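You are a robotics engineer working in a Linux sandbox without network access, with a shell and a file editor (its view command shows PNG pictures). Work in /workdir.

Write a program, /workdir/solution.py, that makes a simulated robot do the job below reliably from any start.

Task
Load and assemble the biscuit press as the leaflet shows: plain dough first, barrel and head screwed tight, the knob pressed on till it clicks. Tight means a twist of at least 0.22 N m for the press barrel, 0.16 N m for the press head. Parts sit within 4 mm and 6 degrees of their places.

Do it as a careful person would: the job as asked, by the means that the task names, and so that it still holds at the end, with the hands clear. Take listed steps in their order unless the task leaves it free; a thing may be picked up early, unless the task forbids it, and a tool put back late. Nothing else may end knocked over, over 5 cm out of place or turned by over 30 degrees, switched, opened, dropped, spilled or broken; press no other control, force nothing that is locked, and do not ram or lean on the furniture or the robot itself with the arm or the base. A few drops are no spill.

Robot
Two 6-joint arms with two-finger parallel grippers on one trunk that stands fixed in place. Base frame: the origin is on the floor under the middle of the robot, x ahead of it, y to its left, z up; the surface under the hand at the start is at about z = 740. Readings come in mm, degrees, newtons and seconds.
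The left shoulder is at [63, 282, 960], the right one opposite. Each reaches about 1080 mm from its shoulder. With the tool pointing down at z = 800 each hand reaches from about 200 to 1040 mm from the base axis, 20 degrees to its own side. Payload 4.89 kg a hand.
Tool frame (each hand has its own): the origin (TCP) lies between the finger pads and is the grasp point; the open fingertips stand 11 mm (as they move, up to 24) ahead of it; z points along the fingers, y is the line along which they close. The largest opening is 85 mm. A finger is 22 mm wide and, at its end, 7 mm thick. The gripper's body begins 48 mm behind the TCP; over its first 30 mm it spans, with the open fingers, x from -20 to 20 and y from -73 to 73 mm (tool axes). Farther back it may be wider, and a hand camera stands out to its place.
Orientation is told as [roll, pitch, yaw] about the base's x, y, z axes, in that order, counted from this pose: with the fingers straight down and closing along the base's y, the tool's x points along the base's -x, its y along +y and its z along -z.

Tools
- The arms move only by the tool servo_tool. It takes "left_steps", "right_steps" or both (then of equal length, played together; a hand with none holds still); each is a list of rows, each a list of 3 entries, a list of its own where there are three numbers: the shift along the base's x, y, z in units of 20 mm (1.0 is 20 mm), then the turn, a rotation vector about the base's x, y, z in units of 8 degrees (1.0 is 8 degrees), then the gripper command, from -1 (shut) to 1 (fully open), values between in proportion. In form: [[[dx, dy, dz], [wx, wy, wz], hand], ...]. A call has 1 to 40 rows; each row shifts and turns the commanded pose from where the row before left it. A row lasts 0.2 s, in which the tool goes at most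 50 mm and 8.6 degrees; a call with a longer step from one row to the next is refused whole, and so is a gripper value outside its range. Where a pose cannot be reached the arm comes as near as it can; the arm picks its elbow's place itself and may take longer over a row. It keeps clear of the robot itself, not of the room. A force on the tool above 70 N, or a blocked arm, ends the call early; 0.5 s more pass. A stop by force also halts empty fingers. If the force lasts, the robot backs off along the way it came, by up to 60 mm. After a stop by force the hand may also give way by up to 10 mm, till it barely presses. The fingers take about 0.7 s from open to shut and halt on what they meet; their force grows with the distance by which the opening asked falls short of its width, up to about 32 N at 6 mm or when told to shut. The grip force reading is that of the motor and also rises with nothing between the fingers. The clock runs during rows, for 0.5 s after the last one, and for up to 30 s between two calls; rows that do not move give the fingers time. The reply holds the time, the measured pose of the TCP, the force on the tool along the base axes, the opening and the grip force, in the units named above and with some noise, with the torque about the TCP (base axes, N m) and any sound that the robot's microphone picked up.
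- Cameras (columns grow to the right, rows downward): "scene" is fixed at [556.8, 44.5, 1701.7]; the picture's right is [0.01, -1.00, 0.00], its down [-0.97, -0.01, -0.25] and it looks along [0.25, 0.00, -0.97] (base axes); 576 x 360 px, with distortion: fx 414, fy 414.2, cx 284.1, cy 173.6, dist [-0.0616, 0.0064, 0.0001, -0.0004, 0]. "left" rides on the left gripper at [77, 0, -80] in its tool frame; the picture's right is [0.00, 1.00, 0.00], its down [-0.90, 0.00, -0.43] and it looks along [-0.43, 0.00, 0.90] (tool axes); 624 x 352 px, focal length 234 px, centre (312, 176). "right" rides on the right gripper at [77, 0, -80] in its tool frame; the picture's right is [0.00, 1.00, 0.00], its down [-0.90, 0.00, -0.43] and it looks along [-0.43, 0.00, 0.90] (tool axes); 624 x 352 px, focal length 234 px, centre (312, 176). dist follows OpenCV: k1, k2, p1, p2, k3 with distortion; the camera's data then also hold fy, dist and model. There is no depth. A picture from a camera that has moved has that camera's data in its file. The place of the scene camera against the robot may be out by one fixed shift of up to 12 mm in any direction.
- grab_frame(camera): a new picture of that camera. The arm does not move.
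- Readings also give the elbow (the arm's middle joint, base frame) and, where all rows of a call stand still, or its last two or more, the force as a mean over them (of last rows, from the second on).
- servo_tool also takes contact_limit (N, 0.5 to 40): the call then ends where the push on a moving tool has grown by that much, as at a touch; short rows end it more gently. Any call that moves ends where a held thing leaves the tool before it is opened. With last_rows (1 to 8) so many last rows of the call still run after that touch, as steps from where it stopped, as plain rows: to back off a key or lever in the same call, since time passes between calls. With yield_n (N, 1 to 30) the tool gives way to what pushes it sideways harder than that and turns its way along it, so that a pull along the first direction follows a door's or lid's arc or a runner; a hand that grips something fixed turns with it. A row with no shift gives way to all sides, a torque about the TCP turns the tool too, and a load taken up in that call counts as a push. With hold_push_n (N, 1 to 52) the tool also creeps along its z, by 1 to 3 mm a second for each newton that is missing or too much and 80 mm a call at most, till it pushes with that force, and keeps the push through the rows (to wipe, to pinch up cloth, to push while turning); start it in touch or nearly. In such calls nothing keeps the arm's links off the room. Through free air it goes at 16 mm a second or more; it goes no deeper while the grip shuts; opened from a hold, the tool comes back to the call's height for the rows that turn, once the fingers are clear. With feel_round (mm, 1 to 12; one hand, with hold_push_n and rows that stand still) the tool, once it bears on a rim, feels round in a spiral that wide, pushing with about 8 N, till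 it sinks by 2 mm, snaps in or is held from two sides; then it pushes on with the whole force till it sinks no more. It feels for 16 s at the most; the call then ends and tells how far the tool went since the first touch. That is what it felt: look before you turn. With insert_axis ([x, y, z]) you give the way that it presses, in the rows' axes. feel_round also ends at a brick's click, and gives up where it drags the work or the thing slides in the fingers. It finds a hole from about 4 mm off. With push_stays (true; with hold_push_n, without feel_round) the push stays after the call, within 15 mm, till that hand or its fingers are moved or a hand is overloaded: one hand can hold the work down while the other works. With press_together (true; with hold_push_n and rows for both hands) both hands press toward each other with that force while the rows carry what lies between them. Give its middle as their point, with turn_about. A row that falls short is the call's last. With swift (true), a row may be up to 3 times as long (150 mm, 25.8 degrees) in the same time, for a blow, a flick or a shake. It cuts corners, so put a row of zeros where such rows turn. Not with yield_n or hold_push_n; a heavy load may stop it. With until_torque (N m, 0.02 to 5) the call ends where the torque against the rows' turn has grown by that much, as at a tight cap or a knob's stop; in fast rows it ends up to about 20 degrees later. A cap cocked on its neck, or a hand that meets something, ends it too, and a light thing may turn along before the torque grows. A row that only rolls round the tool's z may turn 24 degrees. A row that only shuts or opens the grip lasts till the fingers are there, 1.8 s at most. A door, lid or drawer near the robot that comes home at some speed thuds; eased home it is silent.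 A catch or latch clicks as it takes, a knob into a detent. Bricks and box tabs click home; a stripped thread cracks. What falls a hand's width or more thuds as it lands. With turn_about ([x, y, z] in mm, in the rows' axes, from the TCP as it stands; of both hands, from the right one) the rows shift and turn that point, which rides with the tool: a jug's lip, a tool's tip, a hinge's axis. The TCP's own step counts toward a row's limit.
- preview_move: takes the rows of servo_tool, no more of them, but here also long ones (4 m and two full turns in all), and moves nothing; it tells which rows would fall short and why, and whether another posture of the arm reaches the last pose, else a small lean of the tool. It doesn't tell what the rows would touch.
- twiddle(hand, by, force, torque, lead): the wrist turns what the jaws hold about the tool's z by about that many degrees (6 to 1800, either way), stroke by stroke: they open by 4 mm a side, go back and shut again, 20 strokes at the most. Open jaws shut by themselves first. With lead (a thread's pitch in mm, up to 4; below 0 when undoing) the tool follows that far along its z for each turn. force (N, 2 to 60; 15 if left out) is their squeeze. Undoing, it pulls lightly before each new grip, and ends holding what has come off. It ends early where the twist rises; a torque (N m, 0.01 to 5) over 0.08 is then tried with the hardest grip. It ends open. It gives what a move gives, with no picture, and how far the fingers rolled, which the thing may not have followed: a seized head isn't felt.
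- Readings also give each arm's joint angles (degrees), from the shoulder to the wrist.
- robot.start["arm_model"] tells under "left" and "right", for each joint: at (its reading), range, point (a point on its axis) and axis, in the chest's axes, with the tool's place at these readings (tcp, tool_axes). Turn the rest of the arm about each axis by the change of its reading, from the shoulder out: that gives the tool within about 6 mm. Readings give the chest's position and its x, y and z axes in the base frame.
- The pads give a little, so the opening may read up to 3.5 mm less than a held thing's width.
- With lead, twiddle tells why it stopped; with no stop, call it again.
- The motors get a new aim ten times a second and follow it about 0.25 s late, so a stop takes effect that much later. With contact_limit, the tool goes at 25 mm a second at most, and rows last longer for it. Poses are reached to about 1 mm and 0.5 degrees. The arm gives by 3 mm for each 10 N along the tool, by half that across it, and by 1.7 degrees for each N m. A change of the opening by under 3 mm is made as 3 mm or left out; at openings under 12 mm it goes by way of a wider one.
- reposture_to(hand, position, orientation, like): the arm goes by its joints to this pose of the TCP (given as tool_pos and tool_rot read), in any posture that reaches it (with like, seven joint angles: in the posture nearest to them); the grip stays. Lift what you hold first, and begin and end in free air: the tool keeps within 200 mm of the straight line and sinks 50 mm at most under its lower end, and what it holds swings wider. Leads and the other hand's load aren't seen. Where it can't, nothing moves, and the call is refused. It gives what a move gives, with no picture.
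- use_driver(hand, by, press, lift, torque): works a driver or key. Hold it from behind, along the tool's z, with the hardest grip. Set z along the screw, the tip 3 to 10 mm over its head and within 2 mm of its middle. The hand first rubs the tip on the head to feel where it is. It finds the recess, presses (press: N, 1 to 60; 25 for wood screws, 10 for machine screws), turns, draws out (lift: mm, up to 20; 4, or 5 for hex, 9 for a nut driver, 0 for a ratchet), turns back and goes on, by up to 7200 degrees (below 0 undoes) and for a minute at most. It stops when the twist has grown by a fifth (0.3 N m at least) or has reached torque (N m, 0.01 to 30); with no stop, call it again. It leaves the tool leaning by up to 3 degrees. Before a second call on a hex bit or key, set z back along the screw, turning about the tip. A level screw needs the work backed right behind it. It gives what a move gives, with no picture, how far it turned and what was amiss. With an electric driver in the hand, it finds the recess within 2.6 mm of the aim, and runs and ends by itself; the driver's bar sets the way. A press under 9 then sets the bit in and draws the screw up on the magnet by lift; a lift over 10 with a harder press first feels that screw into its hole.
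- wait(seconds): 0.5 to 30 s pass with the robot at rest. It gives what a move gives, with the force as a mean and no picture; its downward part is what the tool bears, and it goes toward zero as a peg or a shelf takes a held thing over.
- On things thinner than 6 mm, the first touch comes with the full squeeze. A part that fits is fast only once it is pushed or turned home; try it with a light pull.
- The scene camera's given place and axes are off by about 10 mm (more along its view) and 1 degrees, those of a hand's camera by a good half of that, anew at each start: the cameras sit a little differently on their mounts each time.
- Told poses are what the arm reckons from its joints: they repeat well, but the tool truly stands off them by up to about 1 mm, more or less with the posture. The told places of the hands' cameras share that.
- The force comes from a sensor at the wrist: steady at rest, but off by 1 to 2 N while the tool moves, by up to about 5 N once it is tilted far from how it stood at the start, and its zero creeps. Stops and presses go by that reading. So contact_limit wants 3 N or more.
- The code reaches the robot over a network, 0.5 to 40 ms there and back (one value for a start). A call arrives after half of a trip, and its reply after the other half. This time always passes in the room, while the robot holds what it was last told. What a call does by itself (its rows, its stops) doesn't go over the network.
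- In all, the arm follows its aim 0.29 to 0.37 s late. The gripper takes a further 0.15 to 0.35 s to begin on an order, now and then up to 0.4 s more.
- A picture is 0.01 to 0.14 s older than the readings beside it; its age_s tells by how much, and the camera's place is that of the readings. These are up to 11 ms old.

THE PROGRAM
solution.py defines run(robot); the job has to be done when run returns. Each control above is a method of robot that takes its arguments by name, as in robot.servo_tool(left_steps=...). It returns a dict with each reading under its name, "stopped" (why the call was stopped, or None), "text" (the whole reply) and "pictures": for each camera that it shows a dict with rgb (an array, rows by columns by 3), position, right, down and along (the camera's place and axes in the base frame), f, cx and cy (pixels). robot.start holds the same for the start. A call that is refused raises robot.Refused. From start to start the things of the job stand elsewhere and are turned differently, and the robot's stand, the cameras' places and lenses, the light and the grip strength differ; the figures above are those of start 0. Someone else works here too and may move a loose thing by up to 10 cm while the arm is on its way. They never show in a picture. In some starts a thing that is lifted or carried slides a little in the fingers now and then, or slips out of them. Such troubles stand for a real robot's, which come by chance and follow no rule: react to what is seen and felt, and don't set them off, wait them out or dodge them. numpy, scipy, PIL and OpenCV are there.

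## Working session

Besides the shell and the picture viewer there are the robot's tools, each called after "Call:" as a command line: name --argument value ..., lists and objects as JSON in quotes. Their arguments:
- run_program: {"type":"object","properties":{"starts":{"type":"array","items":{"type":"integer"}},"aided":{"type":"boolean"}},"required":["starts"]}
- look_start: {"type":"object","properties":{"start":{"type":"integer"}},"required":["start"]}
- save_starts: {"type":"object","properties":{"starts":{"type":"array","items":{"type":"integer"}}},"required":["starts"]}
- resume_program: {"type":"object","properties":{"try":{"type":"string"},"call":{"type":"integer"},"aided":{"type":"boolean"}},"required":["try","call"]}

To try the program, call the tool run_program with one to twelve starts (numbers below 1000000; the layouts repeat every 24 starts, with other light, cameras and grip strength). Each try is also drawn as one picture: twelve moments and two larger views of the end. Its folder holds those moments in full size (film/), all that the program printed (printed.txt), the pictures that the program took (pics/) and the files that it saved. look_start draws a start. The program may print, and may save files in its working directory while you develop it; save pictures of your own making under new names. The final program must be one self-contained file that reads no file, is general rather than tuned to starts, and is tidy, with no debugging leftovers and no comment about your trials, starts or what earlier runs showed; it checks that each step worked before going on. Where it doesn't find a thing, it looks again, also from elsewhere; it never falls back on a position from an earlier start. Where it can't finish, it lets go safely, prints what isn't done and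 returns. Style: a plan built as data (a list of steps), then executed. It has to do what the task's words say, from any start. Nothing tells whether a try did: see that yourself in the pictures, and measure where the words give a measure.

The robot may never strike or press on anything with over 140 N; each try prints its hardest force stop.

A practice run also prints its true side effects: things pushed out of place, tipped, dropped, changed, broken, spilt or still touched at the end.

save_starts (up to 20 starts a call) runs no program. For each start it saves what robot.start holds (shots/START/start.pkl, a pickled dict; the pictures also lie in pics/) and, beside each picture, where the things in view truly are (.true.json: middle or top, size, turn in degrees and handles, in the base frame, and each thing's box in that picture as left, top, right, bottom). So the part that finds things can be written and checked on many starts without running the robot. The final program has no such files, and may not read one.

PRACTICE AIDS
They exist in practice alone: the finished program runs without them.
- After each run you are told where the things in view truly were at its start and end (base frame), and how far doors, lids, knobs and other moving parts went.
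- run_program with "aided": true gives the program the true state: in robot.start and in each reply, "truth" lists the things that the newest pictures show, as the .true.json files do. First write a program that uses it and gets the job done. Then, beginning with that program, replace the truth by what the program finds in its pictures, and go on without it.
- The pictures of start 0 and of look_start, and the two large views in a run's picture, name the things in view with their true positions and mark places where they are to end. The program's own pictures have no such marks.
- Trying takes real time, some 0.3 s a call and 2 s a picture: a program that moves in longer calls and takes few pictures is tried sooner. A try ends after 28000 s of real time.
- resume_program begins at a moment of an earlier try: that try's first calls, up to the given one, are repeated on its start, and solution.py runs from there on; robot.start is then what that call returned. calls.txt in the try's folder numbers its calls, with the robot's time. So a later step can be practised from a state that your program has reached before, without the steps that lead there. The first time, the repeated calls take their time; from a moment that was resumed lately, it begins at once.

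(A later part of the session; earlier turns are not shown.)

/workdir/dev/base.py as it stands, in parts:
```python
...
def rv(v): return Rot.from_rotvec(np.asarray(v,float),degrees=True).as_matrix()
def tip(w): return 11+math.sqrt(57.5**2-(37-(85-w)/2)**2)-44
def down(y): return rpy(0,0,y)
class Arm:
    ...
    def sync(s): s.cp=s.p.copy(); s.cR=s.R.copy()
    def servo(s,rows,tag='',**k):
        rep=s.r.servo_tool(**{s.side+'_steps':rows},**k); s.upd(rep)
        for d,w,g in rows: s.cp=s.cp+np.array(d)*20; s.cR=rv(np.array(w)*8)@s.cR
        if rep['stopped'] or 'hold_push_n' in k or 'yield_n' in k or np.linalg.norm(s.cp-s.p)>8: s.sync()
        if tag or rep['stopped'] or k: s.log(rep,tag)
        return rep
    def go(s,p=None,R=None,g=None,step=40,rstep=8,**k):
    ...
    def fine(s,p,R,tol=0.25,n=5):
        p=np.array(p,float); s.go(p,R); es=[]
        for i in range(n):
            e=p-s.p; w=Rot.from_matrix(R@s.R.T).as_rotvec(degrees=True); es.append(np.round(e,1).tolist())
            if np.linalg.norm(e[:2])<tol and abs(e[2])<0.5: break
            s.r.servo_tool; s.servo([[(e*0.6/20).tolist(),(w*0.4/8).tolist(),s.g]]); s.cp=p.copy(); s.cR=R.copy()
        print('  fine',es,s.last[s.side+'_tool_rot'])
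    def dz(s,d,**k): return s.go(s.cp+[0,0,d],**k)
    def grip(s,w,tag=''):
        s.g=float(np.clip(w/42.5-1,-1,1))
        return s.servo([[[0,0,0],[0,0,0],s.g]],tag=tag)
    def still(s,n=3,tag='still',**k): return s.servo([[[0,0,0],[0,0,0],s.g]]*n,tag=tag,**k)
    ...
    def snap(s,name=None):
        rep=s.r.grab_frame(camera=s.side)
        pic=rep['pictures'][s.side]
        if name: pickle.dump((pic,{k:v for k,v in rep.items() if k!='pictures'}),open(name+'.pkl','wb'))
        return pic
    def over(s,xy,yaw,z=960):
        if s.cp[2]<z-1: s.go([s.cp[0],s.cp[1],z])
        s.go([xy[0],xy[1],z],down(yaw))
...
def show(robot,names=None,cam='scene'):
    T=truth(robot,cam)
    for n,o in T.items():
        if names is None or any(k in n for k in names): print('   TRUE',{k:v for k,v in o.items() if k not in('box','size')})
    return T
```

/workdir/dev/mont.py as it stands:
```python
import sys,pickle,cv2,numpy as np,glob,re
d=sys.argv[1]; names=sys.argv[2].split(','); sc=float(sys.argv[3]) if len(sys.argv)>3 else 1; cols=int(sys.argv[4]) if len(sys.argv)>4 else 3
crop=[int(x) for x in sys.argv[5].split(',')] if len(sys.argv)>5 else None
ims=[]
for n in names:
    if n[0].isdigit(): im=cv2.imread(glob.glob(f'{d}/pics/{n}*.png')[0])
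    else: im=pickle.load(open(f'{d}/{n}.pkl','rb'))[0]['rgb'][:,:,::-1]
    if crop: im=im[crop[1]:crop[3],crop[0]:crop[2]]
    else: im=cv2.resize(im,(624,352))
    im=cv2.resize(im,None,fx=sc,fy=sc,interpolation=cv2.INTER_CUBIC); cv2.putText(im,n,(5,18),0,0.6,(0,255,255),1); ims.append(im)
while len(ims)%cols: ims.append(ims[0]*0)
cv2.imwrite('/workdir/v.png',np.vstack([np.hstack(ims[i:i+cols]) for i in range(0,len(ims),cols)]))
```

```bash
cd /workdir; tail -1 runs/008_start2/calls.txt
cat dev/base.py > solution.py; cat >> solution.py <<'EOF'
def run(robot):
    L=Arm(robot,'left'); R=Arm(robot,'right')
    L.grip(62); L.servo([[[0,0,0],[0,0,2.5],L.g]]*8); L.go([762,-7,862],down(15)); L.grip(0,'g')
    L.still(8,hold_push_n=25)
    for i in range(30):
        rep=L.servo([[[0,0,0],[0,0,-0.25],-1]]*2+[[[0,0,0],[0,0,0],-1]]*3,hold_push_n=25)
        if rep['left_torque'][2]>0.42: break
        if i%6==5: show(robot,['barrel','foot'],'left')
    show(robot,['barrel','foot'],'left')
    L.still(4); L.grip(62,'open'); show(robot,['barrel','foot'],'left')
EOF
```

```text
131 215.6 s servo_tool
```

Call:
resume_program --try "runs/008_start2" --call 131 --aided true

```text
start 2: the program ran to its end; ended at 276 s after 44 calls; force stops 0; side effects: none; picture: runs/009_start2/film.png
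truly, at the start (base frame, mm): biscuit press foot middle [779.0, -33.0, 765.0], turned -21.0 degrees; star disc middle [854.0, 237.0, 793.0], turned -93.0 degrees; plain dough log middle [669.0, -38.0, 769.0], turned 25.0 degrees; cocoa dough log middle [673.0, -204.0, 769.0], turned -22.0 degrees; press piston middle [772.0, -137.0, 765.0], turned -19.0 degrees; press rod middle [851.0, 167.0, 813.0], turned -93.0 degrees; press barrel middle [768.0, 121.0, 802.0], turned -93.0 degrees; press head middle [907.0, 3.0, 765.0], turned -141.0 degrees; press knob middle [811.0, -246.0, 764.0], turned 17.0 degrees; green prep board middle [805.0, 49.0, 746.0], turned -93.0 degrees; beech holder middle [853.0, 207.0, 772.0], turned -93.0 degrees
truly, at the end (base frame, mm): biscuit press foot middle [763.0, -9.0, 765.0], turned -172.0 degrees; plain dough log middle [669.0, -38.0, 769.0], turned 25.0 degrees; cocoa dough log middle [673.0, -204.0, 769.0], turned -22.0 degrees; press piston middle [772.0, -137.0, 765.0], turned -19.0 degrees; press barrel middle [763.0, -9.0, 820.0], turned 109.0 degrees; press head middle [907.0, 3.0, 765.0], turned -141.0 degrees; press knob middle [811.0, -246.0, 764.0], turned 17.0 degrees; green prep board middle [805.0, 49.0, 746.0], turned -93.0 degrees; beech holder middle [853.0, 207.0, 772.0], turned -93.0 degrees; biscuit press leaflet middle [1143.0, 116.0, 873.0], turned -91.0 degrees
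38.6] r [0.2, -0.5, -61.4] F [6.1, 1.2, 23.6] T [0.03, 0.39, -0.13] w 47.9 gf 44.0
l  256.7 p [763.7, -8.6, 838.6] r [0.1, -0.5, -65.1] F [-3.9, -5.8, 26.3] T [0.06, -0.05, -0.02] w 47.9 gf 43.5
l  258.3 p [763.2, -8.6, 838.6] r [0.1, -0.4, -69.1] F [3.7, -2.3, 23.3] T [0.39, 0.03, 0.2] w 47.9 gf 43.7
l  259.9 p [763.6, -7.9, 838.5] r [0.1, -0.3, -73.2] F [-1.6, -5.0, 26.1] T [-0.27, 0.42, -0.03] w 47.9 gf 44.5
l  261.5 p [763.3, -8.4, 838.5] r [0.1, -0.2, -77.2] F [-0.9, -7.3, 24.4] T [0.26, 0.19, 0.0] w 47.9 gf 43.5
l  263.1 p [763.3, -8.1, 838.5] r [0.2, -0.2, -81.1] F [3.7, 1.0, 27.4] T [0.62, 0.65, -0.07] w 47.9 gf 43.9
   TRUE {'name': 'biscuit press foot', 'centre': [763.0, -8.0, 765.0], 'yaw': -148.0, 'tilt': 0, 'foot_top_z': [752.0, 779.0]}
   TRUE {'name': 'press barrel', 'centre': [763.0, -8.0, 820.0], 'yaw': 133.0, 'tilt': 0, 'foot_top_z': [770.0, 870.0]}
l  264.8 p [763.3, -7.9, 838.5] r [0.2, -0.2, -85.2] F [3.4, 2.6, 25.0] T [0.24, 0.76, -0.02] w 47.9 gf 44.1
l  266.4 p [763.1, -7.9, 838.5] r [0.2, 0.0, -89.1] F [1.6, -5.5, 22.5] T [0.47, 0.08, -0.09] w 47.9 gf 44.7
l  268.0 p [763.1, -8.1, 838.5] r [0.2, 0.0, -93.3] F [2.7, 1.7, 22.5] T [-0.39, 0.59, 0.1] w 47.9 gf 44.0
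l  269.6 p [763.2, -8.0, 838.5] r [0.2, -0.1, -97.2] F [1.9, -5.3, 23.9] T [-0.08, 0.89, 0.21] w 47.9 gf 43.6
l  271.2 p [762.6, -8.2, 838.5] r [0.2, 0.1, -101.1] F [-1.4, 0.0, 25.2] T [-0.5, 0.12, 0.22] w 48.3 gf 44.3
l  272.8 p [763.0, -8.2, 838.5] r [0.2, 0.1, -105.3] F [2.8, 3.5, 23.6] T [-0.22, 0.52, 0.02] w 47.9 gf 44.9
   TRUE {'name': 'biscuit press foot', 'centre': [763.0, -9.0, 766.0], 'yaw': -172.0, 'tilt': 0, 'foot_top_z': [752.0, 779.0]}
   TRUE {'name': 'press barrel', 'centre': [763.0, -9.0, 820.0], 'yaw': 109.0, 'tilt': 0, 'foot_top_z': [770.0, 870.0]}
   TRUE {'name': 'biscuit press foot', 'centre': [763.0, -9.0, 765.0], 'yaw': -172.0, 'tilt': 0, 'foot_top_z': [752.0, 779.0]}
   TRUE {'name': 'press barrel', 'centre': [763.0, -9.0, 820.0], 'yaw': 109.0, 'tilt': 0, 'foot_top_z': [770.0, 870.0]}
l still 274.3 p [763.2, -8.3, 838.6] r [0.2, 0.0, -105.4] F [2.9, -2.0, 24.5] T [0.87, 0.2, -0.09] w 47.9 gf 43.9
l open 275.9 p [763.7, -8.5, 838.3] r [0.2, 0.0, -105.4] F [0.8, -0.7, 0.1] T [0.09, 0.14, -0.03] w 61.6 gf 0.0
   TRUE {'name': 'biscuit press foot', 'centre': [763.0, -9.0, 765.0], 'yaw': -172.0, 'tilt': 0, 'foot_top_z': [752.0, 779.0]}
   TRUE {'name': 'press barrel', 'centre': [763.0, -9.0, 820.0], 'yaw': 109.0, 'tilt': 0, 'foot_top_z': [770.0, 870.0]}
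```

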